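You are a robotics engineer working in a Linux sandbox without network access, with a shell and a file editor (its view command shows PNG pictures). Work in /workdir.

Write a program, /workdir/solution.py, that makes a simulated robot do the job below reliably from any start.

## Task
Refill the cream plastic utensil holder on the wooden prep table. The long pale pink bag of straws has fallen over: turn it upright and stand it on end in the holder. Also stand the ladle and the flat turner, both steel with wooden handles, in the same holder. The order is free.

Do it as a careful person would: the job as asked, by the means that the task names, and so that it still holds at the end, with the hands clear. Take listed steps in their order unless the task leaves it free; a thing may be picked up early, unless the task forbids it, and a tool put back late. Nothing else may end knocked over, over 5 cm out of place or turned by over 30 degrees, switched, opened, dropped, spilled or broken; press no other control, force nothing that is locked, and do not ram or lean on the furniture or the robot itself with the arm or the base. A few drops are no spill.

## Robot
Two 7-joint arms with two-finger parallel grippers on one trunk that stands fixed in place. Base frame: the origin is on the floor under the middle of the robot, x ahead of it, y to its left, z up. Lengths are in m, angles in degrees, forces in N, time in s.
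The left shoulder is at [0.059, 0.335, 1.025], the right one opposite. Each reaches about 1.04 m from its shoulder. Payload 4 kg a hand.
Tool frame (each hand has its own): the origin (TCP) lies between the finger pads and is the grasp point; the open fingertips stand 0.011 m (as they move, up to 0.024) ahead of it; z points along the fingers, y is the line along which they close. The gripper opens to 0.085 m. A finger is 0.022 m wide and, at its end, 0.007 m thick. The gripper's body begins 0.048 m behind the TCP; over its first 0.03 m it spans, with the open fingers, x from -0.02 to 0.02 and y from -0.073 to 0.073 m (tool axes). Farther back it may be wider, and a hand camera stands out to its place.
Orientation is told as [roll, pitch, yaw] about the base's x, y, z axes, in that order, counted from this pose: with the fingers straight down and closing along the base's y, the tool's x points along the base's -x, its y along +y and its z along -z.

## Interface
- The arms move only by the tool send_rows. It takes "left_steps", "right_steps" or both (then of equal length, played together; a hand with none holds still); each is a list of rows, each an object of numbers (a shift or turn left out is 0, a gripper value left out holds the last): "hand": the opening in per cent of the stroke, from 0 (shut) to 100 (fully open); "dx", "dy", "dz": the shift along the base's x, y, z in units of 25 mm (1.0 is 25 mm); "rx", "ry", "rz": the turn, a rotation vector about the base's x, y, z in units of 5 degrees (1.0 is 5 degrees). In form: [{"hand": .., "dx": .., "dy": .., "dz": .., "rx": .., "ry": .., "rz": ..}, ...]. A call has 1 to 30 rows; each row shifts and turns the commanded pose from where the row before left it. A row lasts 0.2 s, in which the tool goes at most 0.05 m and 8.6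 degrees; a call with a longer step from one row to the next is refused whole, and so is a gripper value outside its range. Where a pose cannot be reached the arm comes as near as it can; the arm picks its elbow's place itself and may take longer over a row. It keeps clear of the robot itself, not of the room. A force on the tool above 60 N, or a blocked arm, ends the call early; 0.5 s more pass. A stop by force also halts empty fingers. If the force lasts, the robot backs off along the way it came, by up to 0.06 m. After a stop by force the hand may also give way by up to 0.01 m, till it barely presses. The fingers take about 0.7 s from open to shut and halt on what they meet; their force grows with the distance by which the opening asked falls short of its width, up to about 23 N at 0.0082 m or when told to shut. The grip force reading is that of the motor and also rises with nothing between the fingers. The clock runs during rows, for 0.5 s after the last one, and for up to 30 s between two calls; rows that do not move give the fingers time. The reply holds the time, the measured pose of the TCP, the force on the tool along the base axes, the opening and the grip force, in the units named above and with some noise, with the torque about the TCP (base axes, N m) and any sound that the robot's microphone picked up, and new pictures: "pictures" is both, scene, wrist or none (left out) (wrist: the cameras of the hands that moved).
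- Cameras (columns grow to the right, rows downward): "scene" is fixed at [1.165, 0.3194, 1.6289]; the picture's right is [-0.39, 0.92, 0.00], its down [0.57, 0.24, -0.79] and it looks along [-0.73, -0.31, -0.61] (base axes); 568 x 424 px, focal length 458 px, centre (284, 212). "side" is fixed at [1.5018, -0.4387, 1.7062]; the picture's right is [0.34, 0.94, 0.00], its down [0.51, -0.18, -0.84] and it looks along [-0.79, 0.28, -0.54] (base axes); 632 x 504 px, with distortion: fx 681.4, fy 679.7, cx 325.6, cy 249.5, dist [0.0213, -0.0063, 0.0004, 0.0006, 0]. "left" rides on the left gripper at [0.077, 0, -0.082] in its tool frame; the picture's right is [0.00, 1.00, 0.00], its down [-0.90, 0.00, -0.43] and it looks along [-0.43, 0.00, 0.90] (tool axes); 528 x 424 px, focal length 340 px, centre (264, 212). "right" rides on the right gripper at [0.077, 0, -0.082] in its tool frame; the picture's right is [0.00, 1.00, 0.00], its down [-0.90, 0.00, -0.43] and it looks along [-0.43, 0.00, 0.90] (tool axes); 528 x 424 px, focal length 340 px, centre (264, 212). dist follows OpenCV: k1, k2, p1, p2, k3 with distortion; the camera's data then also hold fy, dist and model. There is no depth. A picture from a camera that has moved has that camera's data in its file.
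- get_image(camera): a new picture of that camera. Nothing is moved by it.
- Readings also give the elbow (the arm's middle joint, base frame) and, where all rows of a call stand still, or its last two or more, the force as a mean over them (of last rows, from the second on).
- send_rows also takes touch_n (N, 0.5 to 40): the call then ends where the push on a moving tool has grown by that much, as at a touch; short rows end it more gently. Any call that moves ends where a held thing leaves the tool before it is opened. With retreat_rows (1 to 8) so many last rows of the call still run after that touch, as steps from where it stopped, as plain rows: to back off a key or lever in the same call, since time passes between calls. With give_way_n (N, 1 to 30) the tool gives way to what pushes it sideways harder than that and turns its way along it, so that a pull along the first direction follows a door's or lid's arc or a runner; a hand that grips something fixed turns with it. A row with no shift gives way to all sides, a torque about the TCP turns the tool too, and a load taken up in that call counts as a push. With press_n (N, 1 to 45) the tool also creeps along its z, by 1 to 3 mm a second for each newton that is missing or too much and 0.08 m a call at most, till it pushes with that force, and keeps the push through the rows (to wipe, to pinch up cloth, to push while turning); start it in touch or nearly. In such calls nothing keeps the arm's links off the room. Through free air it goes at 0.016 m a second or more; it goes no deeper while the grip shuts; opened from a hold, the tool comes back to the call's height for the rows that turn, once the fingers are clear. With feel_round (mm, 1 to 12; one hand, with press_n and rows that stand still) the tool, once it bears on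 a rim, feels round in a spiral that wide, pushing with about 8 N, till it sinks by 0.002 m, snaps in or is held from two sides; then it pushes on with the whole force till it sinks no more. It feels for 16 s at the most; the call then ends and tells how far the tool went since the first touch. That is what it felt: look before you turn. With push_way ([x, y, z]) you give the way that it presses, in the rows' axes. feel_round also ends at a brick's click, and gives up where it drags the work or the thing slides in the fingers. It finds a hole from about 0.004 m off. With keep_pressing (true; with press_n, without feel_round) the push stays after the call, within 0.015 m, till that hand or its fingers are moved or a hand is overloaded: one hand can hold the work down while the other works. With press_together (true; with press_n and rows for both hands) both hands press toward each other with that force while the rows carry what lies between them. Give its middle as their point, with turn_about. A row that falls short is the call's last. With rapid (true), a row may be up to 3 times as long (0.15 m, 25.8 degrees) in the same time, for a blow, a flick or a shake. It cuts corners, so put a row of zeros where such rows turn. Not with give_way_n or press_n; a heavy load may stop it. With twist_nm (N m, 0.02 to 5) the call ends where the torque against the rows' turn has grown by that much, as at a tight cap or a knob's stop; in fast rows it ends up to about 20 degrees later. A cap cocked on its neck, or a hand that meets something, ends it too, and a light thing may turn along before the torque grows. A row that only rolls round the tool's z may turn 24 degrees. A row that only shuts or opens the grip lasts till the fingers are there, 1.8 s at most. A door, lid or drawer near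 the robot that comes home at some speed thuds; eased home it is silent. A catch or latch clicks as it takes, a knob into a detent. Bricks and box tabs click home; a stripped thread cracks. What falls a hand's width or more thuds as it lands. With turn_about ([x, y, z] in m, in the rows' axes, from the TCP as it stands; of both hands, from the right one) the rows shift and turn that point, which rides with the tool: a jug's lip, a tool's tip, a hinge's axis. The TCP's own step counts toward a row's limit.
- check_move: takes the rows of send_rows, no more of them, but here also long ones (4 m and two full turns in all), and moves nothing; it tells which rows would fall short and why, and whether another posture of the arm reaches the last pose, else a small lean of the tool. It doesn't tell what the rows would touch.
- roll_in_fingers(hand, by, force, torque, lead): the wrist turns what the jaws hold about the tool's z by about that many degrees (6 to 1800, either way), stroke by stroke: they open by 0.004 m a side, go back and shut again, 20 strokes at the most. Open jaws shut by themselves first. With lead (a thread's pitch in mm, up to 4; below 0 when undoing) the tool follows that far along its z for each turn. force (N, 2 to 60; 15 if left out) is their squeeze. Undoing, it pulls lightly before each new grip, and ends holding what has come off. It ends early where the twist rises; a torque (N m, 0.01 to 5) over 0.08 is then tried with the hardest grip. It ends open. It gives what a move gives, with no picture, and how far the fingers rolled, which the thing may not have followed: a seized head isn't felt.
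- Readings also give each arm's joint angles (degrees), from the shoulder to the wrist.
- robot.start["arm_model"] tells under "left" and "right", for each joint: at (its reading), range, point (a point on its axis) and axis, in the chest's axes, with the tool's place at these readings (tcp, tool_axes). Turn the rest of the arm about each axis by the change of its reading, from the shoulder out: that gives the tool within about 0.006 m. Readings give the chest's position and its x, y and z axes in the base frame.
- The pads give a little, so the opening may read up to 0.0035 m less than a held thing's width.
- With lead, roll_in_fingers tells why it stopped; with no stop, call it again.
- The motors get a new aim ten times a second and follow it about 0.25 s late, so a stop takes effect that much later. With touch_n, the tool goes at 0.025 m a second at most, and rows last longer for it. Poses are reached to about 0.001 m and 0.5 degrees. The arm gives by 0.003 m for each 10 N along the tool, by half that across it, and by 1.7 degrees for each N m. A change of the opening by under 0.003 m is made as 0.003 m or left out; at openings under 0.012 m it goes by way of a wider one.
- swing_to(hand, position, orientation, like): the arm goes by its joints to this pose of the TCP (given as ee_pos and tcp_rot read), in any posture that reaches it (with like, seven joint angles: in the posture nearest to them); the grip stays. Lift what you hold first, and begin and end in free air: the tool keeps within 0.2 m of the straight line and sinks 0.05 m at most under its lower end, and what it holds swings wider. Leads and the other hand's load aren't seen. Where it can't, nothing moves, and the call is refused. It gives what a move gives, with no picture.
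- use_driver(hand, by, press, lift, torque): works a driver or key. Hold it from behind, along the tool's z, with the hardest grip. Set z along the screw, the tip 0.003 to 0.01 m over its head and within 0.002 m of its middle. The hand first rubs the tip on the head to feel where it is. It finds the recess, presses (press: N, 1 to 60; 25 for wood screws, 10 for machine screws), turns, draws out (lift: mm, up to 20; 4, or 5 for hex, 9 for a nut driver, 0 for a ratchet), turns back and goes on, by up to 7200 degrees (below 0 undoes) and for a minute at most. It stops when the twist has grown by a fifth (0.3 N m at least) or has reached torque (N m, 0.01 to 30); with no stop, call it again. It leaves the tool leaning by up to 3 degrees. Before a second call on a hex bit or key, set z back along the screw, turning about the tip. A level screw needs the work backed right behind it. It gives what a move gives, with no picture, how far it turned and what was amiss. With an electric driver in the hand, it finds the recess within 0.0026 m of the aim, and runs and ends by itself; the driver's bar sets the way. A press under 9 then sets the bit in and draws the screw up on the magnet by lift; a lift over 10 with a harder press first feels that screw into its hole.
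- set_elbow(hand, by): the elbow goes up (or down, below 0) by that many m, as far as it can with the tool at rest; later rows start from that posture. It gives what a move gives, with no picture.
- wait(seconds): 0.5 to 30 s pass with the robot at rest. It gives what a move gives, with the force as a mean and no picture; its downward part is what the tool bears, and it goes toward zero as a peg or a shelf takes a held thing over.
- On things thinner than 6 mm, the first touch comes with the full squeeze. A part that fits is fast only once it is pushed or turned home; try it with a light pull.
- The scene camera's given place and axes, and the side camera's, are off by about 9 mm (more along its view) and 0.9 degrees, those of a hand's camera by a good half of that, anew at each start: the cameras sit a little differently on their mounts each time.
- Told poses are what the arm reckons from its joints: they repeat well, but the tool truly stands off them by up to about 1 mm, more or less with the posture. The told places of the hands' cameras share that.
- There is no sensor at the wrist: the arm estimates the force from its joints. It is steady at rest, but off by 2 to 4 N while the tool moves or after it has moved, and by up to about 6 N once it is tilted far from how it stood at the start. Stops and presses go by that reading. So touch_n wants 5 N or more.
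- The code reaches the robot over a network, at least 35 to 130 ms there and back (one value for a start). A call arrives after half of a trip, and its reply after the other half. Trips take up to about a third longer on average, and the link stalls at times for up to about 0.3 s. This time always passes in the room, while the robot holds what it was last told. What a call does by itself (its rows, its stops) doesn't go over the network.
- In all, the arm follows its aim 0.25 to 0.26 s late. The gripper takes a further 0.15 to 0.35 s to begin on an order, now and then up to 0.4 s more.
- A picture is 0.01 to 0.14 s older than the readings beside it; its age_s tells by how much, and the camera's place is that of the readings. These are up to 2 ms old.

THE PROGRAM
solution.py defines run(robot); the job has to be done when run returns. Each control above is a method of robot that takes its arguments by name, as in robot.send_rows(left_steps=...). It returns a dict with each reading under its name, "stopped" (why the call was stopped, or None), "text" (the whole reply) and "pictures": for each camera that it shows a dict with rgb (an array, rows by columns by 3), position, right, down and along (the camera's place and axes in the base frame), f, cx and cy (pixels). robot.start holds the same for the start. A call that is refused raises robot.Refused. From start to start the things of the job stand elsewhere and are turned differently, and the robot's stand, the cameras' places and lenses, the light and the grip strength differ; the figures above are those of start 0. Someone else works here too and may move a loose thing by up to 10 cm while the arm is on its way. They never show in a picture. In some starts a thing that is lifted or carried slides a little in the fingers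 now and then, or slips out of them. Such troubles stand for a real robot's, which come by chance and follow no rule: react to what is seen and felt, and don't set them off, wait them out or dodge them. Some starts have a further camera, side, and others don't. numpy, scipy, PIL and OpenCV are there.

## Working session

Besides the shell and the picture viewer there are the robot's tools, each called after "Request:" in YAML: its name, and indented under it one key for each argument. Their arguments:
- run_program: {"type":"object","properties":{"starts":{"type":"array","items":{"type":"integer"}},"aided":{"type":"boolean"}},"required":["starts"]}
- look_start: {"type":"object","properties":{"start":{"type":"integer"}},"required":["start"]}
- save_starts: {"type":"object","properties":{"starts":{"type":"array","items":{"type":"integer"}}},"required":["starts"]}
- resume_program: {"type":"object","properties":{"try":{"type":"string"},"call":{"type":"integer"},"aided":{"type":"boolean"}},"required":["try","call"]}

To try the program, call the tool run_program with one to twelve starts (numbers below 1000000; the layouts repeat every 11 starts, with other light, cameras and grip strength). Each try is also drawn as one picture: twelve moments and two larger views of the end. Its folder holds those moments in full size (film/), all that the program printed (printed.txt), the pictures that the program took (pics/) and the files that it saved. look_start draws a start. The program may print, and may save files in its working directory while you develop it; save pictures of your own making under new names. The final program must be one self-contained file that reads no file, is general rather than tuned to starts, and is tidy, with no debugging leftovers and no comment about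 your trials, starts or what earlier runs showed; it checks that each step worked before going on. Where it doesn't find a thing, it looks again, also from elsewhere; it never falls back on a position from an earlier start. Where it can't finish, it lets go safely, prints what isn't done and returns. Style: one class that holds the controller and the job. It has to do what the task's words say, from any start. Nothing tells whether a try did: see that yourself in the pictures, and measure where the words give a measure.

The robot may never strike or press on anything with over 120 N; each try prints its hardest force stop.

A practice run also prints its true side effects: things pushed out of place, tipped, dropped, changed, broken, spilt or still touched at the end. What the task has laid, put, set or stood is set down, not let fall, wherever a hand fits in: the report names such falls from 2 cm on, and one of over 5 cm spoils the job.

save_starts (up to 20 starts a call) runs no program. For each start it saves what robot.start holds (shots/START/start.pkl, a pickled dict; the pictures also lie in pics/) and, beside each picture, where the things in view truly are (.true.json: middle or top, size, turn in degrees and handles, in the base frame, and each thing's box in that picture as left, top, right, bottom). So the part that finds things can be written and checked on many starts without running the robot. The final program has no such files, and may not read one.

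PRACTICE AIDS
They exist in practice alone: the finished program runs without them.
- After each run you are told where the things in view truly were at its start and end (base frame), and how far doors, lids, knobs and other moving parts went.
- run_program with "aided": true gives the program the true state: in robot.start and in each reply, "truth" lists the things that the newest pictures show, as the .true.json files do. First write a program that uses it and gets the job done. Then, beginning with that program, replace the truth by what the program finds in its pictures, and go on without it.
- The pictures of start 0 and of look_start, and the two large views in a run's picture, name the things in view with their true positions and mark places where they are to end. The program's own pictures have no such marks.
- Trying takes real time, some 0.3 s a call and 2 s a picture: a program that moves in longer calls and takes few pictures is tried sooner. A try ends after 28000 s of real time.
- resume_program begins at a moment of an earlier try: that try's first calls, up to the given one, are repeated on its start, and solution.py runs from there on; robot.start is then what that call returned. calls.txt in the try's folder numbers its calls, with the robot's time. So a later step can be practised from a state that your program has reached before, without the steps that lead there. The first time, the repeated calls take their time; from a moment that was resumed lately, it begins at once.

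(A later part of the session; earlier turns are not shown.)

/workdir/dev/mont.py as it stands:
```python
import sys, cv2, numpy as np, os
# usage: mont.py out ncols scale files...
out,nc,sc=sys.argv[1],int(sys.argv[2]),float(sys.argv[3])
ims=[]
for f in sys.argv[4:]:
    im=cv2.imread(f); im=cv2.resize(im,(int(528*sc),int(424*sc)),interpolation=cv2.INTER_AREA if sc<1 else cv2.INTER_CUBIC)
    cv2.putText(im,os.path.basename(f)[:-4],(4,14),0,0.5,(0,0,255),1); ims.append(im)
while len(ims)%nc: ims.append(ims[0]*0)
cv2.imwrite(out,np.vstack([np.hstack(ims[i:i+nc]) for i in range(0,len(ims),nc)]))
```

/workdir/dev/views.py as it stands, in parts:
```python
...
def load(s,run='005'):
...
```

View /workdir/dev/m.png

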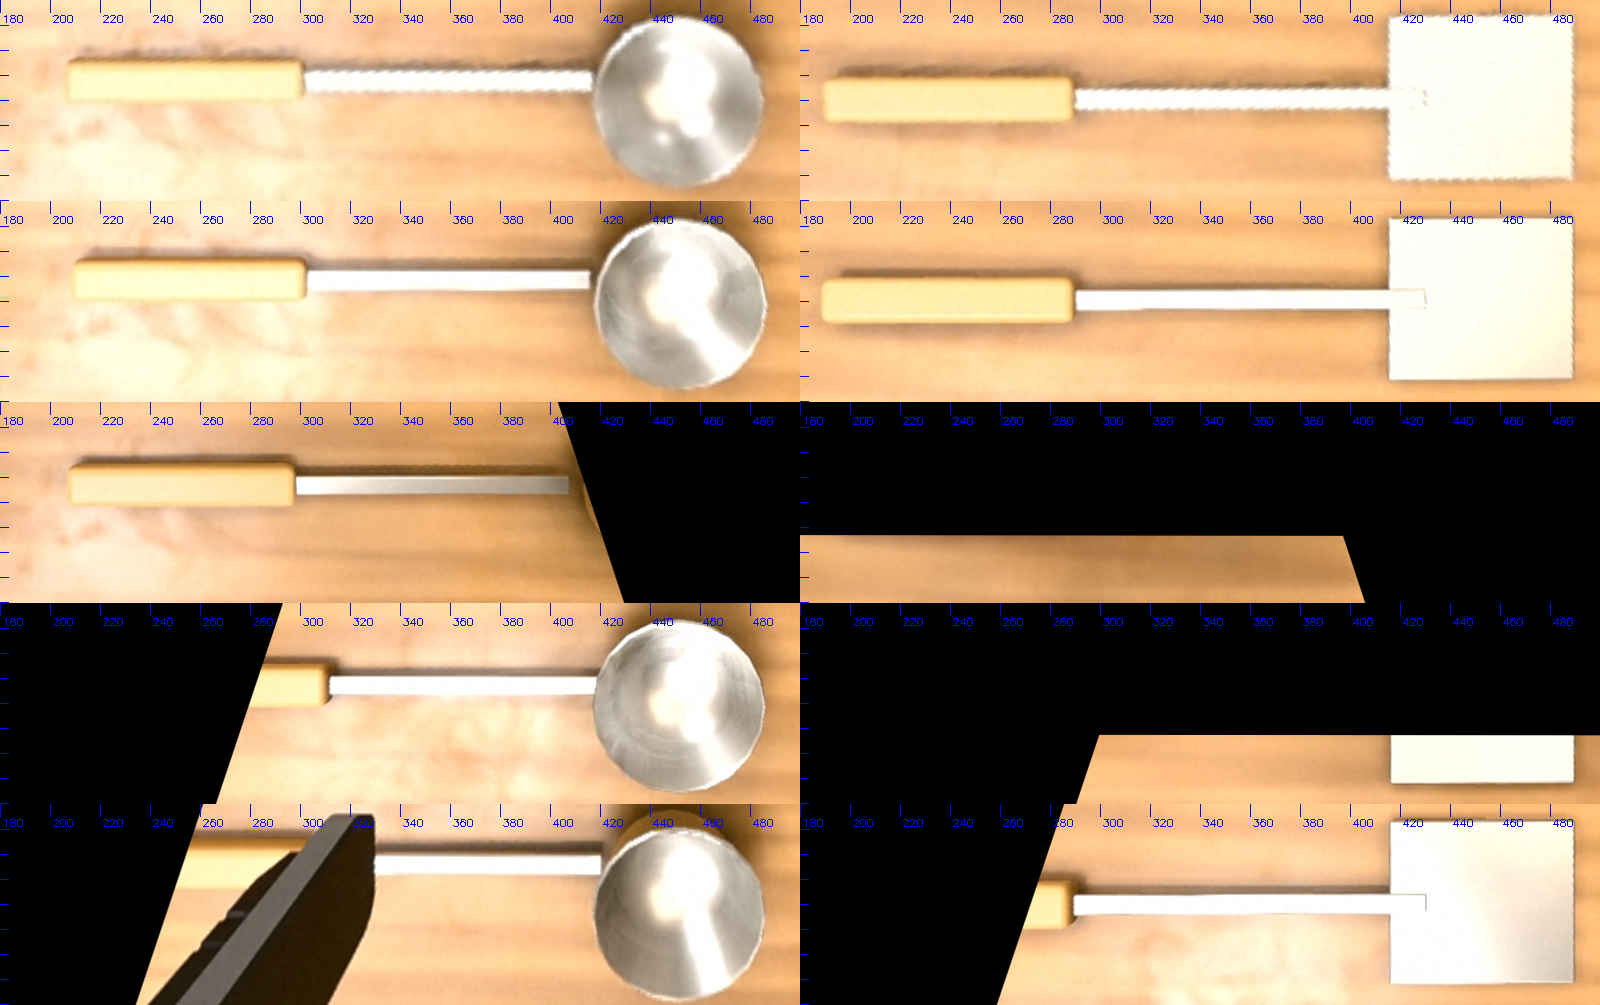

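```bash
cd /workdir; ls; ls dev; cat dev/p0_head.py
```

```text
dev
pics
runs
shots
solution.py
start0
base.py
cal.py
col.py
g.py
kin.py
m.png
m_a.png
m_b.png
m_c.png
meas.py
mont.py
montage.py
o0.png
p0_head.py
p2_see.py
reach.py
tsee.py
views.py
views_005_6.pkl
"""Refill the utensil holder: stand the bag of straws, the ladle and the turner in it.

Poses are 4x4 matrices in the base frame. A thing's own frame has its origin at the end it is to
stand on, z toward its other end, x out of its flat face and y across its width. The holder's
frame lies in the middle of its underside, with x along its length.
"""
import itertools

import cv2
import numpy as np
from scipy import ndimage, optimize
from scipy.spatial.transform import Rotation

X, Y, Z = np.eye(3)
HANDS = ("left", "right")
SIDE = {"left": 1, "right": -1}
STROKE = 0.085


def box(x, y, z):
    """Corners of the box that spans the three ranges."""
    return np.array(list(itertools.product(x, y, z)), float)


def ring(radius, x, z):
    """A circle in the plane of a thing's flat face, at the given x and round the given z."""
    angle = np.linspace(0, 2 * np.pi, 20, endpoint=False)
    return np.c_[np.full(20, x), radius * np.cos(angle), z + radius * np.sin(angle)]


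def rounded(half_x, half_y, radius, z):
    """A level rectangle with rounded corners."""
    angle = np.radians([90 * k + a for k in range(4) for a in (0.1, 30, 60, 89.9)])
    way = np.c_[np.cos(angle), np.sin(angle)]
    return np.c_[np.sign(way) * [half_x - radius, half_y - radius] + radius * way, np.full(16, z)]


USUAL_TABLE_HEIGHT = 0.78
RIM, FLOOR = 0.21, 0.004
OUTER, INNER = np.array([0.075, 0.05]), np.array([0.071, 0.046])
LENGTH = {"bag": 0.19, "ladle": 0.284, "turner": 0.30}

# Each thing as a list of convex parts. A utensil's parts are its handle, shaft and head.
PARTS = {
    "holder": [np.r_[rounded(*OUTER, 0.008, 0), rounded(*OUTER, 0.008, RIM)],
               rounded(*INNER, 0.004, RIM)],
    "bag": [np.r_[box((-0.016, 0.016), (-0.028, 0.028), (0, 0.11)),
                  box((-0.011, 0.011), (-0.023, 0.023), (0.19,))]],
    "ladle": [box((-0.004, 0.004), (-0.009, 0.009), (0.184, 0.284)),
              box((-0.001, 0.001), (-0.004, 0.004), (0.064, 0.184)),
              np.r_[ring(0.034, 0.022, 0.034), ring(0.028, 0.007, 0.034),
                    ring(0.012, -0.004, 0.034)]],
    "turner": [box((-0.004, 0.004), (-0.009, 0.009), (0.2, 0.3)),
               box((-0.001, 0.001), (-0.004, 0.004), (0.074, 0.2)),
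               box((-0.003, -0.001), (-0.033, 0.033), (0, 0.074))],
}


def unit(vector):
    return vector / np.linalg.norm(vector, axis=-1, keepdims=True)


def shift(vector):
    pose = np.eye(4)
    pose[:3, 3] = vector
    return pose


def turn(axis, degrees, about=(0, 0, 0)):
    """The motion that turns about an axis through a point."""
    pose = np.eye(4)
    pose[:3, :3] = Rotation.from_rotvec(np.radians(degrees) * unit(axis)).as_matrix()
    pose[:3, 3] = about - pose[:3, :3] @ about
    return pose


def frame(origin, z, x):
    """The pose with the given origin and z, and its x as near to the given one as can be."""
    z = unit(z)
    x = unit(x - z * (x @ z))
    pose = shift(origin)
    pose[:3, :3] = np.c_[x, np.cross(z, x), z]
    return pose


def level(degrees):
    return np.array([np.cos(np.radians(degrees)), np.sin(np.radians(degrees)), 0])


def bearing(vector):
    return np.degrees(np.arctan2(vector[1], vector[0]))


def place(pose, points):
    return points @ pose[:3, :3].T + pose[:3, 3]


def difference(start, end):
    """The shift and the rotation vector that lead from one pose to another."""
    spin = Rotation.from_matrix(end[:3, :3] @ start[:3, :3].T).as_rotvec()
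    return end[:3, 3] - start[:3, 3], spin


def blend(start, end, share):
    move, spin = difference(start, end)
    pose = shift(start[:3, 3] + share * move)
    pose[:3, :3] = Rotation.from_rotvec(share * spin).as_matrix() @ start[:3, :3]
    return pose


def project(view, points):
    """Pixel positions of base-frame points; those behind the camera land far outside."""
    local = (points - view["pose"][:3, 3]) @ view["pose"][:3, :3]
    pixels = view["centre"] + view["f"] * local[..., :2] / np.maximum(local[..., 2:], 1e-3)
    return np.clip(pixels, -5000, 5000).astype(np.float32)


def sample(image, pixels):
    """The image's values at a 2-d array of pixel positions, zero outside it."""
    return cv2.remap(image, pixels.astype(np.float32), None, cv2.INTER_LINEAR)


def silhouette(view, points):
    """The mask of the points' convex hull in a view."""
    mask = np.zeros(view["rgb"].shape[:2], np.uint8)
    cv2.fillConvexPoly(mask, cv2.convexHull(np.int32(project(view, points) * 8)), 1, shift=3)
    return mask


def fingertip(opening):
    """How far the fingertips stand ahead of the TCP; they swing forward as they shut."""
    return min(0.024, np.sqrt(0.0572 ** 2 - (opening / 2 - 0.005) ** 2) - 0.032)


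def gripper_boxes(opening):
    """Boxes round a hand, as (low corner, high corner) in the tool frame."""
    half, tip = opening / 2, fingertip(opening)
    spans = [(-0.011, 0.011, half + 0.013, tip - 0.036, tip),
             (-0.018, 0.018, half + 0.021, tip - 0.044, tip - 0.036),
             (-0.020, 0.020, 0.8 * half + 0.037, -0.045, tip - 0.044),
             (-0.020, 0.020, 0.4 * half + 0.058, -0.098, -0.045),
             (-0.036, 0.036, 0.038, -0.310, -0.078),
             (-0.055, -0.03, 0.022, -0.128, -0.080),
             (0.0300, 0.099, 0.022, -0.132, -0.076),
             (0.0300, 0.086, 0.046, -0.172, -0.138)]
    return np.array([[(x0, -y, z0), (x1, y, z1)] for x0, x1, y, z0, z1 in spans])
```

```bash
cd /workdir; cat dev/p2_see.py; cat dev/tsee.py
```

```text
    # ---------------------------------------------------------------- pictures

    def make_view(self, hand, picture, opening):
        """A hand camera's picture with its corrected pose and the maps that the finders use."""
        told = shift(picture["position"])
        told[:3, :3] = np.c_[picture["right"], picture["down"], picture["along"]]
        view = {"rgb": picture["rgb"], "pose": told @ self.mount_error[hand], "f": picture["f"],
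                "centre": np.array([picture["cx"], picture["cy"]]) - 0.5}
        logs = np.log(cv2.GaussianBlur(np.float32(picture["rgb"]), (0, 0), 0.8) + 8)
        light, red, blue = logs[..., 1], logs[..., 0] - logs[..., 1], logs[..., 2] - logs[..., 1]
        view["colour"] = np.dstack([light, 2 * red, 2 * blue])
        view["edges"] = self.edge_tensor(view["colour"])
        lit = (light > np.log(75)) & (red < 0.6)
        view["pink"] = np.float32(lit & (red > 0.04) & (blue > -0.13) & (red + blue > 0.055))
        view["grey"] = np.float32(lit * np.clip((0.4 - np.abs(red - blue)) / 0.25, 0, 1))
        view["wood"] = np.float32(lit & (red > 0.08) & (red + blue < 0.05) & (blue < -0.12))
        strange = (light < np.log(80)) | (red > 0.55) | ((red < 0.1) & (blue < -0.35))
        view["clutter"] = np.float32(cv2.morphologyEx(np.uint8(strange), cv2.MORPH_CLOSE,
                                                      np.ones((9, 9))))
        tool = told @ np.linalg.inv(CAMERA_MOUNT)
        half, tip = opening / 2, fingertip(opening)
        fingers = 0
        for side in (1, -1):
            finger = np.r_[box((-0.012, 0.012), (half, half + 0.014), (tip, tip - 0.04)),
                           box((-0.02, 0.02), (half, half + 0.03), (tip - 0.04,)),
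                           box((-0.02, 0.02), (0.005, 0.075), (-0.06,))]
            fingers = fingers | silhouette(view, place(tool, finger * [1, side, 1]))
        view["clear"] = np.float32(cv2.dilate(fingers, np.ones((11, 11))) == 0)
        return view

    @staticmethod
    def edge_tensor(colour):
        """The products (xx, xy, yy) of the colour gradients, summed over the channels."""
        across = cv2.Sobel(colour, cv2.CV_32F, 1, 0, scale=1 / 8)
        down = cv2.Sobel(colour, cv2.CV_32F, 0, 1, scale=1 / 8)
        return np.dstack([(across ** 2).sum(2), (across * down).sum(2), (down ** 2).sum(2)])

    def calibrate(self, hand, views):
        """Find how the camera sits on its mount from features that several views share."""
        sift, features = cv2.SIFT_create(contrastThreshold=0.015), []
        for view in views:
            mask = cv2.erode(np.uint8(view["clear"]), np.ones((31, 31)))
            spots, codes = sift.detectAndCompute(cv2.cvtColor(view["rgb"], cv2.COLOR_RGB2GRAY), mask)
            rays = (np.array([spot.pt for spot in spots]) - view["centre"]) / view["f"]
            features.append((np.c_[rays, np.ones(len(rays))], codes))
        matches = [(i, j, features[i][0][best.queryIdx], features[j][0][best.trainIdx])
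                   for i, j in itertools.combinations(range(len(views)), 2)
                   for best, second in cv2.BFMatcher().knnMatch(features[i][1], features[j][1], k=2)
                   if best.distance < 0.75 * second.distance]
        first, second, rays_first, rays_second = map(np.array, zip(*matches))
        poses = np.array([view["pose"] for view in views])

        def error_pose(values):
            pose = shift(values[:3])
            pose[:3, :3] = Rotation.from_rotvec(values[3:]).as_matrix()
            return pose

        def misses(values):
            true = poses @ error_pose(values)
            one = np.einsum("nij,nj->ni", true[first, :3, :3], rays_first)
            other = np.einsum("nij,nj->ni", true[second, :3, :3], rays_second)
            baseline = true[second, :3, 3] - true[first, :3, 3]
            normals = np.c_[np.cross(baseline, one), np.cross(baseline, other)]
            return views[0]["f"] * (normals[:, :3] * other).sum(1) / np.linalg.norm(normals, axis=1)

        values = np.zeros(6)
        for pixels in (5, 2, 0.7, 0.4):
            keep = np.abs(misses(values)) < 5 * pixels
            values = optimize.least_squares(lambda v: np.r_[misses(v)[keep], 50 * v], values,
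                                            loss="cauchy", f_scale=pixels, x_scale=0.01).x
        self.mount_error[hand] = self.mount_error[hand] @ error_pose(values)

    def without_holder(self, view):
        """The view with the holder masked, for finding what lies on the table."""
        hidden = cv2.dilate(silhouette(view, place(self.holder, PARTS["holder"][0])), np.ones((5, 5)))
        return dict(view, clear=view["clear"] * (hidden == 0))

    def from_above(self, views, height, read):
        """The mean of what read(view, pixels) gives over a level plane, and the views per cell."""
        cells = self.cells + (self.table + height) * Z
        total, count = 0, 0
        for view in views:
            pixels = project(view, cells)
            seen = cv2.erode(np.float32(sample(view["clear"], pixels) > 0.99), np.ones((3, 3)))
            total = total + np.atleast_3d(read(view, pixels)) * seen[..., None]
            count = count + seen
        return total / np.maximum(count, 1)[..., None], count

    def sweep(self, views, height, edges, tones, yaws):
        """The best few places (spot, yaw) for a flat pattern of edges and grey or coloured spots.

        edges holds (x, y, bearing of the edge) and tones (x, y, weight of greyness).
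        """
        def read(view, pixels):
            xx, xy, yy = cv2.split(self.edge_tensor(sample(view["colour"], pixels)))
            strength = xx + yy + 0.03 ** 2
            return np.dstack([(xx - yy) / strength, 2 * xy / strength, sample(view["grey"], pixels)])

        maps = cv2.split(cv2.GaussianBlur(self.from_above(views, height, read)[0], (0, 0), 0.7))
        half = int(np.hypot(*np.r_[edges, tones][:, :2].T).max() / CELL) + 2
        best = np.full(maps[0].shape, -np.inf)
        best_yaw = np.zeros_like(best)
        for yaw in yaws:
            doubled = np.radians(2 * (edges[:, 2] + yaw))
            layers = ((edges, np.cos(doubled) / len(edges)), (edges, -np.sin(doubled) / len(edges)),
                      (tones, tones[:, 2]))
            score = 0
            for image, (spots, weights) in zip(maps, layers):
                kernel = np.zeros((2 * half + 1, 2 * half + 1), np.float32)
                index = np.rint(spots[:, :2] @ turn(Z, yaw)[:2, :2].T / CELL).astype(int) + half
                np.add.at(kernel, tuple(index.T), weights)
                score = score + cv2.filter2D(image, -1, kernel, borderType=cv2.BORDER_CONSTANT)
            best_yaw[score > best] = yaw
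            best = np.maximum(best, score)
        peaks = np.argwhere(best == ndimage.maximum_filter(best, 9))
        peaks = peaks[np.argsort(-best[tuple(peaks.T)])[:5]]
        return [(self.cells[i, j] + self.table * Z, best_yaw[i, j]) for i, j in peaks]

    @staticmethod
    def outline(view, name, pose):
        """Points along the outline of each part of a thing, their image normals and their parts."""
        points, normals, owners = [], [], []
        for index, part in enumerate(PARTS[name]):
            corners = place(pose, part)
            corners = corners[cv2.convexHull(project(view, corners), returnPoints=False)[:, 0]]
            loop = np.r_[corners, corners[:1]]
            run = np.r_[0, np.cumsum(np.linalg.norm(np.diff(loop, axis=0), axis=1))]
            stops = np.arange(0.002, run[-1], 0.005)
            points.append(np.column_stack([np.interp(stops, run, axis) for axis in loop.T]))
            along = np.diff(project(view, loop), axis=0)[np.searchsorted(run, stops) - 1]
            normals.append(unit(along[:, ::-1] * [1, -1] + 1e-9))
            owners.append(np.full(len(stops), index))
        return np.concatenate(points), np.concatenate(normals), np.concatenate(owners)

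    def fit_edges(self, views, name, pose, twists, reaches=(10, 6, 4, 3, 2, 2)):
        """Pull a thing's outline onto the pictures' edges, moving it only by the given twists.

        A twist is (shift, rotation, point turned about). Returns the pose and, for each part, the
        share of its visible outline that lies on an edge.
        """
        for reach in reaches:
            offsets = np.arange(-reach, reach + 0.1, 0.5)
            found = []
            for view in views:
                points, normals, owners = self.outline(view, name, pose)
                pixels = project(view, points)
                probes = pixels[:, None] + offsets[:, None] * normals[:, None]
                nx, ny = normals.T
                tensor = sample(view["edges"], probes)
                across = (tensor * np.c_[nx * nx, 2 * nx * ny, ny * ny][:, None]).sum(2)
                edge = np.sqrt(np.maximum(2 * across - tensor[..., 0] - tensor[..., 2], 0))
                crest = (edge > np.roll(edge, 1, 1)) & (edge >= np.roll(edge, -1, 1))
                crest[:, [0, -1]] = False
                merit = crest * edge / (edge + 0.03) * np.exp(-(offsets / reach) ** 2)
                best = merit.argmax(1)
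                strength = (crest * edge)[np.arange(len(best)), best]
                slopes = [((project(view, points + 1e-3 * (move + np.cross(spin, points - about)))
                            - pixels) * normals).sum(1) * 1e3 for move, spin, about in twists]
                seen = sample(view["clear"], probes).min(1) > 0.99
                found.append(np.column_stack([offsets[best], strength, owners, *slopes])[seen])
            found = np.concatenate(found)
            miss, strength, owners, slopes = *found[:, :3].T, found[:, 3:]
            steps = np.zeros(len(twists))
            for _ in range(5):
                left = miss - slopes @ steps
                weight = strength ** 2 / (strength ** 2 + 0.02 ** 2) / (1 + (4 * left / reach) ** 2)
                steps = np.linalg.solve(slopes.T * weight @ slopes + 1e3 * np.eye(len(twists)),
                                        slopes.T * weight @ miss)
            for step, (move, spin, about) in zip(steps, twists):
                motion = turn(spin, np.degrees(step), about) if spin.any() else shift(step * move)
                pose = motion @ pose
        hit = (np.abs(left) < 1.3) & (strength > 0.012)
        return pose, np.array([hit[owners == part].sum() / max(20, (owners == part).sum())
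                               for part in range(len(PARTS[name]))])

    @staticmethod
    def flat_twists(centre):
        """The ways in which a thing can move on the table."""
        return [(X, 0 * X, centre), (Y, 0 * X, centre), (0 * X, Z, centre)]

    # ---------------------------------------------------------------- finding things

    def find_holder(self, views, guess=None):
        """The holder's pose, near a guess if it is still there, else anywhere; or None."""
        def fitted(pose):
            pose, support = self.fit_edges(views, "holder", pose, self.flat_twists(pose[:3, 3]))
            return support.mean(), pose

        support, pose = (0, None) if guess is None else fitted(guess)
        if support < 0.6:
            a, b = (OUTER + INNER) / 2
            edges = np.array([(x, y, 0) for x in np.linspace(-0.065, 0.065, 27) for y in (-b, b)]
                             + [(x, y, 90) for y in np.linspace(-0.04, 0.04, 17) for x in (-a, a)])
            tones = np.array([(x, y, 0.3 / len(edges)) for x, y, _ in edges])
            spots = self.sweep(views, RIM, edges, tones, range(0, 180, 5))
            support, pose = max((fitted(frame(spot, Z, level(yaw))) for spot, yaw in spots),
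                                key=lambda fit: fit[0])
        self.trace("holder", support)
        return pose if support > 0.45 else None

    def fit_lying(self, views, name, pose):
        """Fit a utensil that lies on the table; returns how well it fits and its pose."""
        middle = place(pose, LENGTH[name] / 2 * Z)
        pose, support = self.fit_edges(views, name, pose, self.flat_twists(middle))
        return min(support.mean(), 1.5 * support.min()), pose

    def find_utensils(self, views):
        """The poses of the utensils that lie on the table in these views, by name."""
        views = [self.without_holder(view) for view in views]
        handle, shaft = np.linspace(0.005, 0.095, 19), np.linspace(-0.11, -0.005, 22)
        edges = np.array([(x, y, 0) for x in handle for y in (-0.009, 0.009)]
                         + [(x, y, 0) for x in shaft for y in (-0.004, 0.004)])
        tones = np.array([(x, 0, 1 / 44) for x in shaft] + [(x, 0, -1 / 76) for x in handle]
                         + [(x, y, -1 / 176) for x in shaft for y in (-0.012, 0.012)])
        fits = []
        for spot, yaw in self.sweep(views, 0.005, edges, tones, range(0, 360, 4)):
            for name, face in (("turner", 1), ("ladle", 1), ("ladle", -1)):
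                pose = frame(spot + 0.004 * Z, level(yaw), face * Z)
                pose = pose @ shift((0.1 - LENGTH[name]) * Z)
                if face < 0:
                    pose = pose @ turn(Y, 4.8, LENGTH[name] * Z)
                fits.append((*self.fit_lying(views, name, pose), name))
        found = {}
        for support, pose, name in sorted(fits, key=lambda fit: -fit[0]):
            self.trace(name, support, pose[2, 0], pose[:3, 3])
            taken = any(np.linalg.norm(pose[:3, 3] - other[:3, 3]) < 0.04 for other in found.values())
            if support > 0.5 and name not in found and not taken:
                found[name] = pose
        return found

    def find_bag(self, views):
        """The pose of the bag lying on the table, or None. Its empty, paler end is the top."""
        def read(view, pixels):
            pink = sample(view["pink"], pixels)
            return np.dstack([pink, pink * sample(view["colour"], pixels)[..., 1:].sum(2)])

        maps, count = self.from_above([self.without_holder(view) for view in views], 0.018, read)
        mask = ndimage.binary_opening(ndimage.binary_closing(maps[..., 0] > 0.5), iterations=2)
        labels, number = ndimage.label(mask)
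        for label in np.argsort(-np.bincount(labels.ravel())[1:])[:min(number, 3)] + 1:
            blob = labels == label
            spots = self.cells[blob]
            along = np.linalg.svd(spots - spots.mean(0), full_matrices=False)[2][0]
            low, high = np.percentile((spots - spots.mean(0)) @ along, [0.5, 99.5])
            middle = spots.mean(0) + (low + high) / 2 * along
            width = len(spots) * CELL ** 2 / (high - low)
            whole = count[ndimage.binary_dilation(blob, iterations=4)].min() > 0
            self.trace("bag", high - low, width, whole, np.average((spots - middle) @ along, weights=maps[blob][:, 1]))
            if whole and 0.14 < high - low < 0.23 and 0.025 < width < 0.08:
                if np.average((spots - middle) @ along, weights=maps[blob][:, 1]) > 0:
                    along = -along
                return frame(middle + (self.table + 0.015) * Z - LENGTH["bag"] / 2 * along, along, Z)
        return None

    def find_clutter(self, views):
        """Points on the other things that stand on the table: what no view sees through."""
        heights = np.arange(0.01, 0.26, 0.02)
        spots = self.cells[::4, ::4].reshape(-1, 3)
        points = spots[:, None] + (self.table + heights)[:, None] * Z
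        hits, seen = 0, 0
        for view in map(self.without_holder, views):
            pixels = project(view, points)
            clear = sample(view["clear"], pixels) > 0.99
            hits, seen = hits + clear * (sample(view["clutter"], pixels) > 0.5), seen + clear
        solid = (seen >= 2) & (hits >= 0.8 * seen)
        grounded = np.cumsum(~solid, axis=1) <= 2
        solid &= grounded & solid[:, :2].any(1, keepdims=True)
        return points[np.cumsum(solid[:, ::-1], axis=1)[:, ::-1] > 0]

import pickle, sys, time
src=open('p0_head.py').read()+'''
CELL=0.0025
CAMERA_MOUNT = frame(np.array([0.077, 0, -0.082]), np.array([-0.43, 0, 0.903]), Y)
class Job:
    def __init__(self):
        self.mount_error={h:np.eye(4) for h in HANDS}; self.table=0.78; self.verbose=False
        self.cells=np.stack(np.meshgrid(np.arange(0.25,0.9,CELL),np.arange(-0.8,0.8,CELL),[0],indexing='ij'),-1)[:,:,0]
    def trace(self,*a):
        if self.verbose: print('   ',*[np.round(x,3) if not isinstance(x,str) else x for x in a])
'''+open('p2_see.py').read()
exec(src)
import json
for s in map(int,sys.argv[1:]):
    L=pickle.load(open(f'../runs/005_start{s}/log.pkl','rb')); j=Job(); j.verbose=len(sys.argv)==2
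    T={t['name']:t for t in json.load(open(f'../shots/{s}/pics/000_scene.true.json'))['things']}
    t0=time.time()
    for h in HANDS: j.calibrate(h,[j.make_view(h,e['pic'],0.085) for e in L if e['cam']==h])
    V=[j.make_view(e['cam'],e['pic'],0.085) for e in L]; t1=time.time()
    j.holder=j.find_holder(V); t2=time.time()
    p,sup=j.fit_edges(V,'holder',j.holder,j.flat_twists(j.holder[:3,3])+[(Z,0*Z,Z)],(3,2,2))
    U=j.find_utensils(V); t3=time.time(); U['straw bag']=j.find_bag(V); C=j.find_clutter(V); t4=time.time()
    print(s,'holder',((j.holder[:2,3]-T['utensil holder']['centre'][:2])*1000).round(1),round((bearing(j.holder[:3,0])-T['utensil holder']['yaw']+90)%180-90,1),sup.round(2),'z',p[2,3].round(4),np.diff([t0,t1,t2,t3,t4]).round(1))
    for n,p in U.items():
        c=place(p,LENGTH[n.split()[-1]]/2*Z); print('    ',n,((c[:2]-T[n]['centre'][:2])*1000).round(1),round((bearing(-p[:3,2])-T[n]['yaw']+180)%360-180,1),p[2,0].round(2))
    im=(j.from_above(V,0,lambda v,px:np.float32(sample(v['rgb'],px)))[0]).astype(np.uint8).copy()
    for p in C[np.argsort(C[:,2])]:
        k=int((p[2]-0.78)/0.25*255); cv2.circle(im,(int((p[1]+0.8)/CELL),int((p[0]-0.25)/CELL)),1,(0,k,255-k),-1)
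    cv2.imwrite(f'o{s}.png',im[:,:,::-1])
```

```bash
cd /workdir; cat dev/kin.py; cat dev/base.py; cat solution.py | head -80
```

```text
import numpy as np, pickle, re, sys
sys.path.insert(0,'/workdir/dev'); from base import *
S=pickle.load(open('/workdir/shots/0/start.pkl','rb'))
M={h:{k:np.array(v) for k,v in S['arm_model'][h].items()} for h in ('left','right')}
CH=np.array(S['chest position'])
def fk(h,q):
    m=M[h]; n=len(q); R=np.tile(np.eye(3),(n,1,1)); t=np.tile(CH,(n,1)); P=[];A=[]
    for i in range(7):
        ax=m['axis'][i]/np.linalg.norm(m['axis'][i]); pt=m['point'][i]
        P.append(R@pt+t); A.append(R@ax)
        R=R@Rot.from_rotvec((q[:,i]-np.radians(m['at'][i]))[:,None]*ax).as_matrix()
        t=P[-1]-R@pt
    return np.stack(P,1),np.stack(A,1),R@m['tcp']+t,R@m['tool_axes'].T
def step(h,q,p,R,k=0.0,W=None):
    P,A,tp,tR=fk(h,q)
    e=np.c_[p-tp,0.3*Rot.from_matrix(R@tR.transpose(0,2,1)).as_rotvec()]
    J=np.concatenate([np.cross(A,tp[:,None]-P),0.3*A],2).transpose(0,2,1)
    Jp=J.transpose(0,2,1)@np.linalg.inv(J@J.transpose(0,2,1)+1e-4*np.eye(6))
    rg=np.radians(M[h]['range']); mid=rg.mean(1); half=(rg[:,1]-rg[:,0])/2
    g=-k*((q-mid)/half)**5
    dq=(Jp@(e-(J@g[...,None])[...,0])[...,None])[...,0]+g
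    return np.clip(q+dq,rg[:,0],rg[:,1]),np.linalg.norm(e,axis=1)
if __name__=='__main__':
  for run in ('002','004'):
    last={h:np.radians(S[h+'_joint angles']) for h in M}
    for l in open(f'/workdir/runs/{run}_start0/printed.txt'):
        m=re.match(r'(left|right) t .* q (\[.*?\])',l)
        if not m: continue
        h=m[1]; q1=np.radians(eval(m[2])); q0=last[h]; last[h]=q1
        _,_,p,R=fk(h,np.array([q0,q1])); rv=Rot.from_matrix(R[1]@R[0].T).as_rotvec()
        out=[]
        for k in (0,0.01,0.03):
            q=q0[None].copy()
            for s in np.linspace(0,1,41)[1:]:
                q,e=step(h,q,(p[0]+s*(p[1]-p[0]))[None],(Rot.from_rotvec(s*rv).as_matrix()@R[0])[None],k)
            out.append(np.degrees(q[0]-q1)[[0,2,6]].round(0))
        print(h,np.degrees(q1).round(0),*out)
import numpy as np, pickle, os, time
from scipy.spatial.transform import Rotation as Rot
R0=np.diag([-1.,1.,-1.])
def rpy2R(r): return Rot.from_euler('xyz',r,degrees=True).as_matrix()@R0
def R2rpy(R): return Rot.from_matrix(R@R0.T).as_euler('xyz',degrees=True)
class B:
    def __init__(s,robot):
        s.r=robot; s.st=dict(robot.start); s.log=[]
    def upd(s,rep):
        s.st.update({k:v for k,v in rep.items()}); return rep
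    def pose(s,h): return np.array(s.st[h+'_ee_pos']),rpy2R(s.st[h+'_tcp_rot'])
    def rows(s,h,p,R,hand=None,step=0.04,ang=7):
        p0,Ra=s.pose(h); d=np.array(p)-p0; rv=np.degrees(Rot.from_matrix(R@Ra.T).as_rotvec())
        n=int(max(1,np.ceil(np.linalg.norm(d)/step),np.ceil(np.linalg.norm(rv)/ang)))
        row=dict(zip(('dx','dy','dz','rx','ry','rz'),[float(x) for x in np.r_[d/n/0.025,rv/n/5]]))
        if hand is not None: row['hand']=hand
        return [dict(row) for _ in range(n)]
    def go(s,h,p,R,hand=None,step=0.04,ang=7,**k):
        rows=s.rows(h,p,R,hand,step,ang)
        for i in range(0,len(rows),30):
            rep=s.upd(s.r.send_rows(**{h+'_steps':rows[i:i+30]},**k))
            if rep['stopped']: print('STOPPED',rep['stopped']); break
        pp,RR=s.pose(h)
        print(h,'t',s.st['clock'],'at',pp,'err mm %.1f deg %.1f'%(1000*np.linalg.norm(pp-p),np.degrees(Rot.from_matrix(R@RR.T).magnitude())),'q',s.st[h+'_joint angles'],'F',s.st[h+'_force'],'open',s.st[h+'_opening'],s.st[h+'_grasp_force'])
        return rep
    def grip(s,h,v):
        rep=s.upd(s.r.send_rows(**{h+'_steps':[{'hand':v}]}))
        print('grip',h,v,s.st[h+'_opening'],s.st[h+'_grasp_force'],s.st[h+'_force']); return rep
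    def shot(s,c,tag=''):
        rep=s.r.get_image(camera=c)
        s.log.append(dict(tag=tag,cam=c,pic=rep['pictures'][c],st={k:v for k,v in s.st.items() if k not in('pictures','text')},truth=rep.get('truth')))
        return rep
    def save(s): pickle.dump(s.log,open('log.pkl','wb'))
def frame(z,x):
    z=np.array(z,float); z/=np.linalg.norm(z); x=np.array(x,float); x-=z*(x@z); x/=np.linalg.norm(x)
    return np.c_[x,np.cross(z,x),z]
def tr(st,name):
    for t in st['truth']:
        if t['name']==name: return t
def rot(axis,deg):
    a=np.array(axis,float); return Rot.from_rotvec(a/np.linalg.norm(a)*np.radians(deg)).as_matrix()
def show(rep,names=('straw bag',)):
    for t in rep.get('truth') or []:
        if t['name'] in names: print('    ',t)
Z=np.array([0,0,1.])
import numpy as np, pickle, os, time
from scipy.spatial.transform import Rotation as Rot
R0=np.diag([-1.,1.,-1.])
def rpy2R(r): return Rot.from_euler('xyz',r,degrees=True).as_matrix()@R0
def R2rpy(R): return Rot.from_matrix(R@R0.T).as_euler('xyz',degrees=True)
class B:
    def __init__(s,robot):
        s.r=robot; s.st=dict(robot.start); s.log=[]
    def upd(s,rep):
        s.st.update({k:v for k,v in rep.items()}); return rep
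    def pose(s,h): return np.array(s.st[h+'_ee_pos']),rpy2R(s.st[h+'_tcp_rot'])
    def rows(s,h,p,R,hand=None,step=0.04,ang=7):
        p0,Ra=s.pose(h); d=np.array(p)-p0; rv=np.degrees(Rot.from_matrix(R@Ra.T).as_rotvec())
        n=int(max(1,np.ceil(np.linalg.norm(d)/step),np.ceil(np.linalg.norm(rv)/ang)))
        row=dict(zip(('dx','dy','dz','rx','ry','rz'),[float(x) for x in np.r_[d/n/0.025,rv/n/5]]))
        if hand is not None: row['hand']=hand
        return [dict(row) for _ in range(n)]
    def go(s,h,p,R,hand=None,step=0.04,ang=7,**k):
        rows=s.rows(h,p,R,hand,step,ang)
        for i in range(0,len(rows),30):
            rep=s.upd(s.r.send_rows(**{h+'_steps':rows[i:i+30]},**k))
            if rep['stopped']: print('STOPPED',rep['stopped']); break
        pp,RR=s.pose(h)
        print(h,'t',s.st['clock'],'at',pp,'err mm %.1f deg %.1f'%(1000*np.linalg.norm(pp-p),np.degrees(Rot.from_matrix(R@RR.T).magnitude())),'q',s.st[h+'_joint angles'],'F',s.st[h+'_force'],'open',s.st[h+'_opening'],s.st[h+'_grasp_force'])
        return rep
    def grip(s,h,v):
        rep=s.upd(s.r.send_rows(**{h+'_steps':[{'hand':v}]}))
        print('grip',h,v,s.st[h+'_opening'],s.st[h+'_grasp_force'],s.st[h+'_force']); return rep
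    def shot(s,c,tag=''):
        rep=s.r.get_image(camera=c)
        s.log.append(dict(tag=tag,cam=c,pic=rep['pictures'][c],st={k:v for k,v in s.st.items() if k not in('pictures','text')},truth=rep.get('truth')))
        return rep
    def save(s): pickle.dump(s.log,open('log.pkl','wb'))
def frame(z,x):
    z=np.array(z,float); z/=np.linalg.norm(z); x=np.array(x,float); x-=z*(x@z); x/=np.linalg.norm(x)
    return np.c_[x,np.cross(z,x),z]
def tr(st,name):
    for t in st['truth']:
        if t['name']==name: return t
def rot(axis,deg):
    a=np.array(axis,float); return Rot.from_rotvec(a/np.linalg.norm(a)*np.radians(deg)).as_matrix()
def show(rep,names=('straw bag',)):
    for t in rep.get('truth') or []:
        if t['name'] in names: print('    ',t)
Z=np.array([0,0,1.])
def run(robot):
    b=B(robot)
    def both(pl,Rl,pr,Rr):
        n=1
        for h,p,R in (('left',pl,Rl),('right',pr,Rr)): n=max(n,len(b.rows(h,p,R,step=0.045,ang=8)))
        rows={}
        for h,p,R in (('left',pl,Rl),('right',pr,Rr)):
            r=b.rows(h,p,R); m=len(r); rows[h+'_steps']=[{k:v*m/n for k,v in r[0].items()} for _ in range(n)]+[{}]
        rep=b.upd(robot.send_rows(pictures='wrist',**rows))
        for h,p,R in (('left',pl,Rl),('right',pr,Rr)):
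            pp,RR=b.pose(h); print(h,b.st['clock'],'err %.1f %.1f'%(1000*np.linalg.norm(pp-p),np.degrees(Rot.from_matrix(R@RR.T).magnitude())),b.st[h+'_joint angles'])
            b.log.append(dict(cam=h,pic=rep['pictures'][h],st={k:v for k,v in b.st.items() if k not in('pictures','text')},truth=rep.get('truth')))
    for h in ('left','right'): b.log.append(dict(cam=h,pic=robot.start['pictures'][h],st={k:v for k,v in b.st.items() if k not in('pictures','text')},truth=robot.start.get('truth')))
    Mx=np.diag([1,-1,1.])
    for p,yaw,pitch in (((0.47,0.36,1.14),15,0),((0.52,0.20,1.14),90,0),((0.56,0.30,1.17),170,15),((0.50,0.22,1.17),250,0),((0.48,0.16,1.2),200,-15)):
        R=rot(Z,yaw)@R0; R=R@rot([0,1,0],pitch)
        both(np.array(p),R,Mx@np.array(p),Mx@R@Mx)
    b.save()
```

```bash
cd /workdir/dev; sed -i 's/np.round(x,3) if not isinstance(x,str) else x/np.round(x,3) if not isinstance(x,(str,bool,np.bool_)) else x/' tsee.py; sed -i "s/        c=place(p,LENGTH/        if p is None: print('    ',n,None); continue\n        c=place(p,LENGTH/" tsee.py; python3 tsee.py 2; python3 tsee.py 0 4 5 6 9
```

```text
    holder 0.91
    ladle 0.885 1.0 [0.58  0.484 0.784]
    turner 0.876 1.0 [0.472 0.12  0.784]
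    ladle 0.521 -0.996 [0.581 0.483 0.808]
    turner 0.512 1.0 [0.581 0.499 0.784]
    turner 0.42 1.0 [0.666 0.358 0.784]
    ladle 0.397 1.0 [0.667 0.343 0.784]
    ladle 0.372 -0.996 [0.669 0.293 0.808]
    turner 0.341 1.0 [0.666 0.312 0.784]
    ladle 0.332 1.0 [0.666 0.296 0.784]
    ladle 0.32 -0.996 [0.669 0.34  0.808]
    ladle 0.274 -0.996 [ 0.669 -0.036  0.808]
    ladle 0.27 -0.996 [0.475 0.137 0.808]
    ladle 0.258 1.0 [ 0.666 -0.039  0.784]
    ladle 0.226 1.0 [0.473 0.136 0.784]
    turner 0.217 1.0 [ 0.666 -0.053  0.784]
    bag 0.18 0.053 False -0.007
2 holder [ 0. -1.] 0.3 [0.9  0.92] z 0.7801 [1.5 1.2 3.7 0.2]
     ladle [ 0.3 -0.2] 0.0 1.0
     turner [ 0.  -0.7] 0.6 1.0
     straw bag None
0 holder [-0.3  0.6] -0.2 [0.76 0.54] z 0.7819 [1.5 1.2 3.6 0.3]
     turner [-1.1  0.8] -0.1 1.0
     ladle [-0.7  1.3] -0.1 1.0
     straw bag [-2.2 -8.1] 90.5 1.0
4 holder [ 1.1 -0.3] 0.2 [0.95 0.95] z 0.7808 [1.6 1.1 3.2 0.2]
     ladle [ 1.6 -0.5] -0.3 1.0
     turner [ 1.5 -0.8] 0.2 1.0
     straw bag [-2.8 -9.9] 90.3 1.0
5 holder [ 0.9 -0.5] -0.5 [0.94 0.78] z 0.7802 [1.4 1.2 3.3 0.2]
     turner [0.9 0.4] 0.1 1.0
     ladle [0.9 1.3] 0.4 1.0
     straw bag [-2.3 -8.8] 90.5 1.0
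6 holder [-0.5  3.5] 0.8 [0.68 0.84] z 0.7799 [1.2 1.2 3.3 0.2]
     ladle [1.2 1.5] -0.0 1.0
     turner [0.4 1.2] -0.2 1.0
     straw bag [-2.2 -5.1] 90.6 1.0
9 holder [ 1.1 -1. ] -0.1 [0.87 0.91] z 0.7793 [1.1 1.1 3.3 0.2]
     ladle [1.7 0.6] -0.1 1.0
     turner [1.3 0. ] 0.3 1.0
     straw bag [-1.8 -8.7] 90.5 1.0
```

View /workdir/start0/pics/000_scene.png

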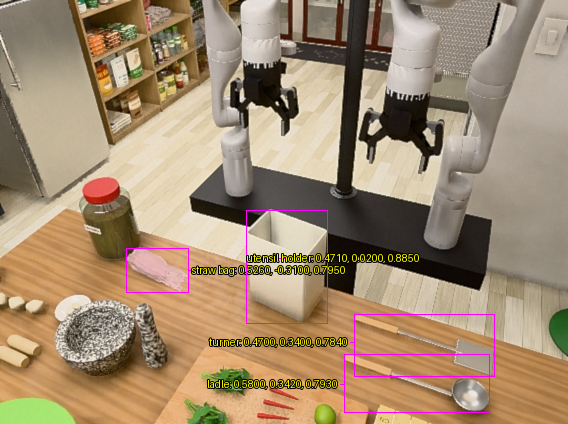

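```bash
cd /workdir/dev; python3 mont.py m.png 2 1.2 o0.png o2.png o4.png o5.png o6.png o9.png; python3 - <<'E'
import pickle,json,cv2,numpy as np
for s in (0,2):
    T=json.load(open(f'../shots/{s}/pics/000_scene.true.json'))['things']
    for t in T:
        if t['name']=='straw bag': print(t)
E
```

```text
{'name': 'straw bag', 'centre': [0.526, -0.31, 0.795], 'size': [0.06, 0.034, 0.19], 'yaw': 169.0, 'tilt': 92, 'foot_top_z': [0.773, 0.818], 'box': [126, 248, 188, 292]}
{'name': 'straw bag', 'centre': [0.528, -0.314, 0.795], 'size': [0.06, 0.034, 0.19], 'yaw': 179.0, 'tilt': 92, 'foot_top_z': [0.773, 0.818], 'box': [230, 166, 244, 199]}
```

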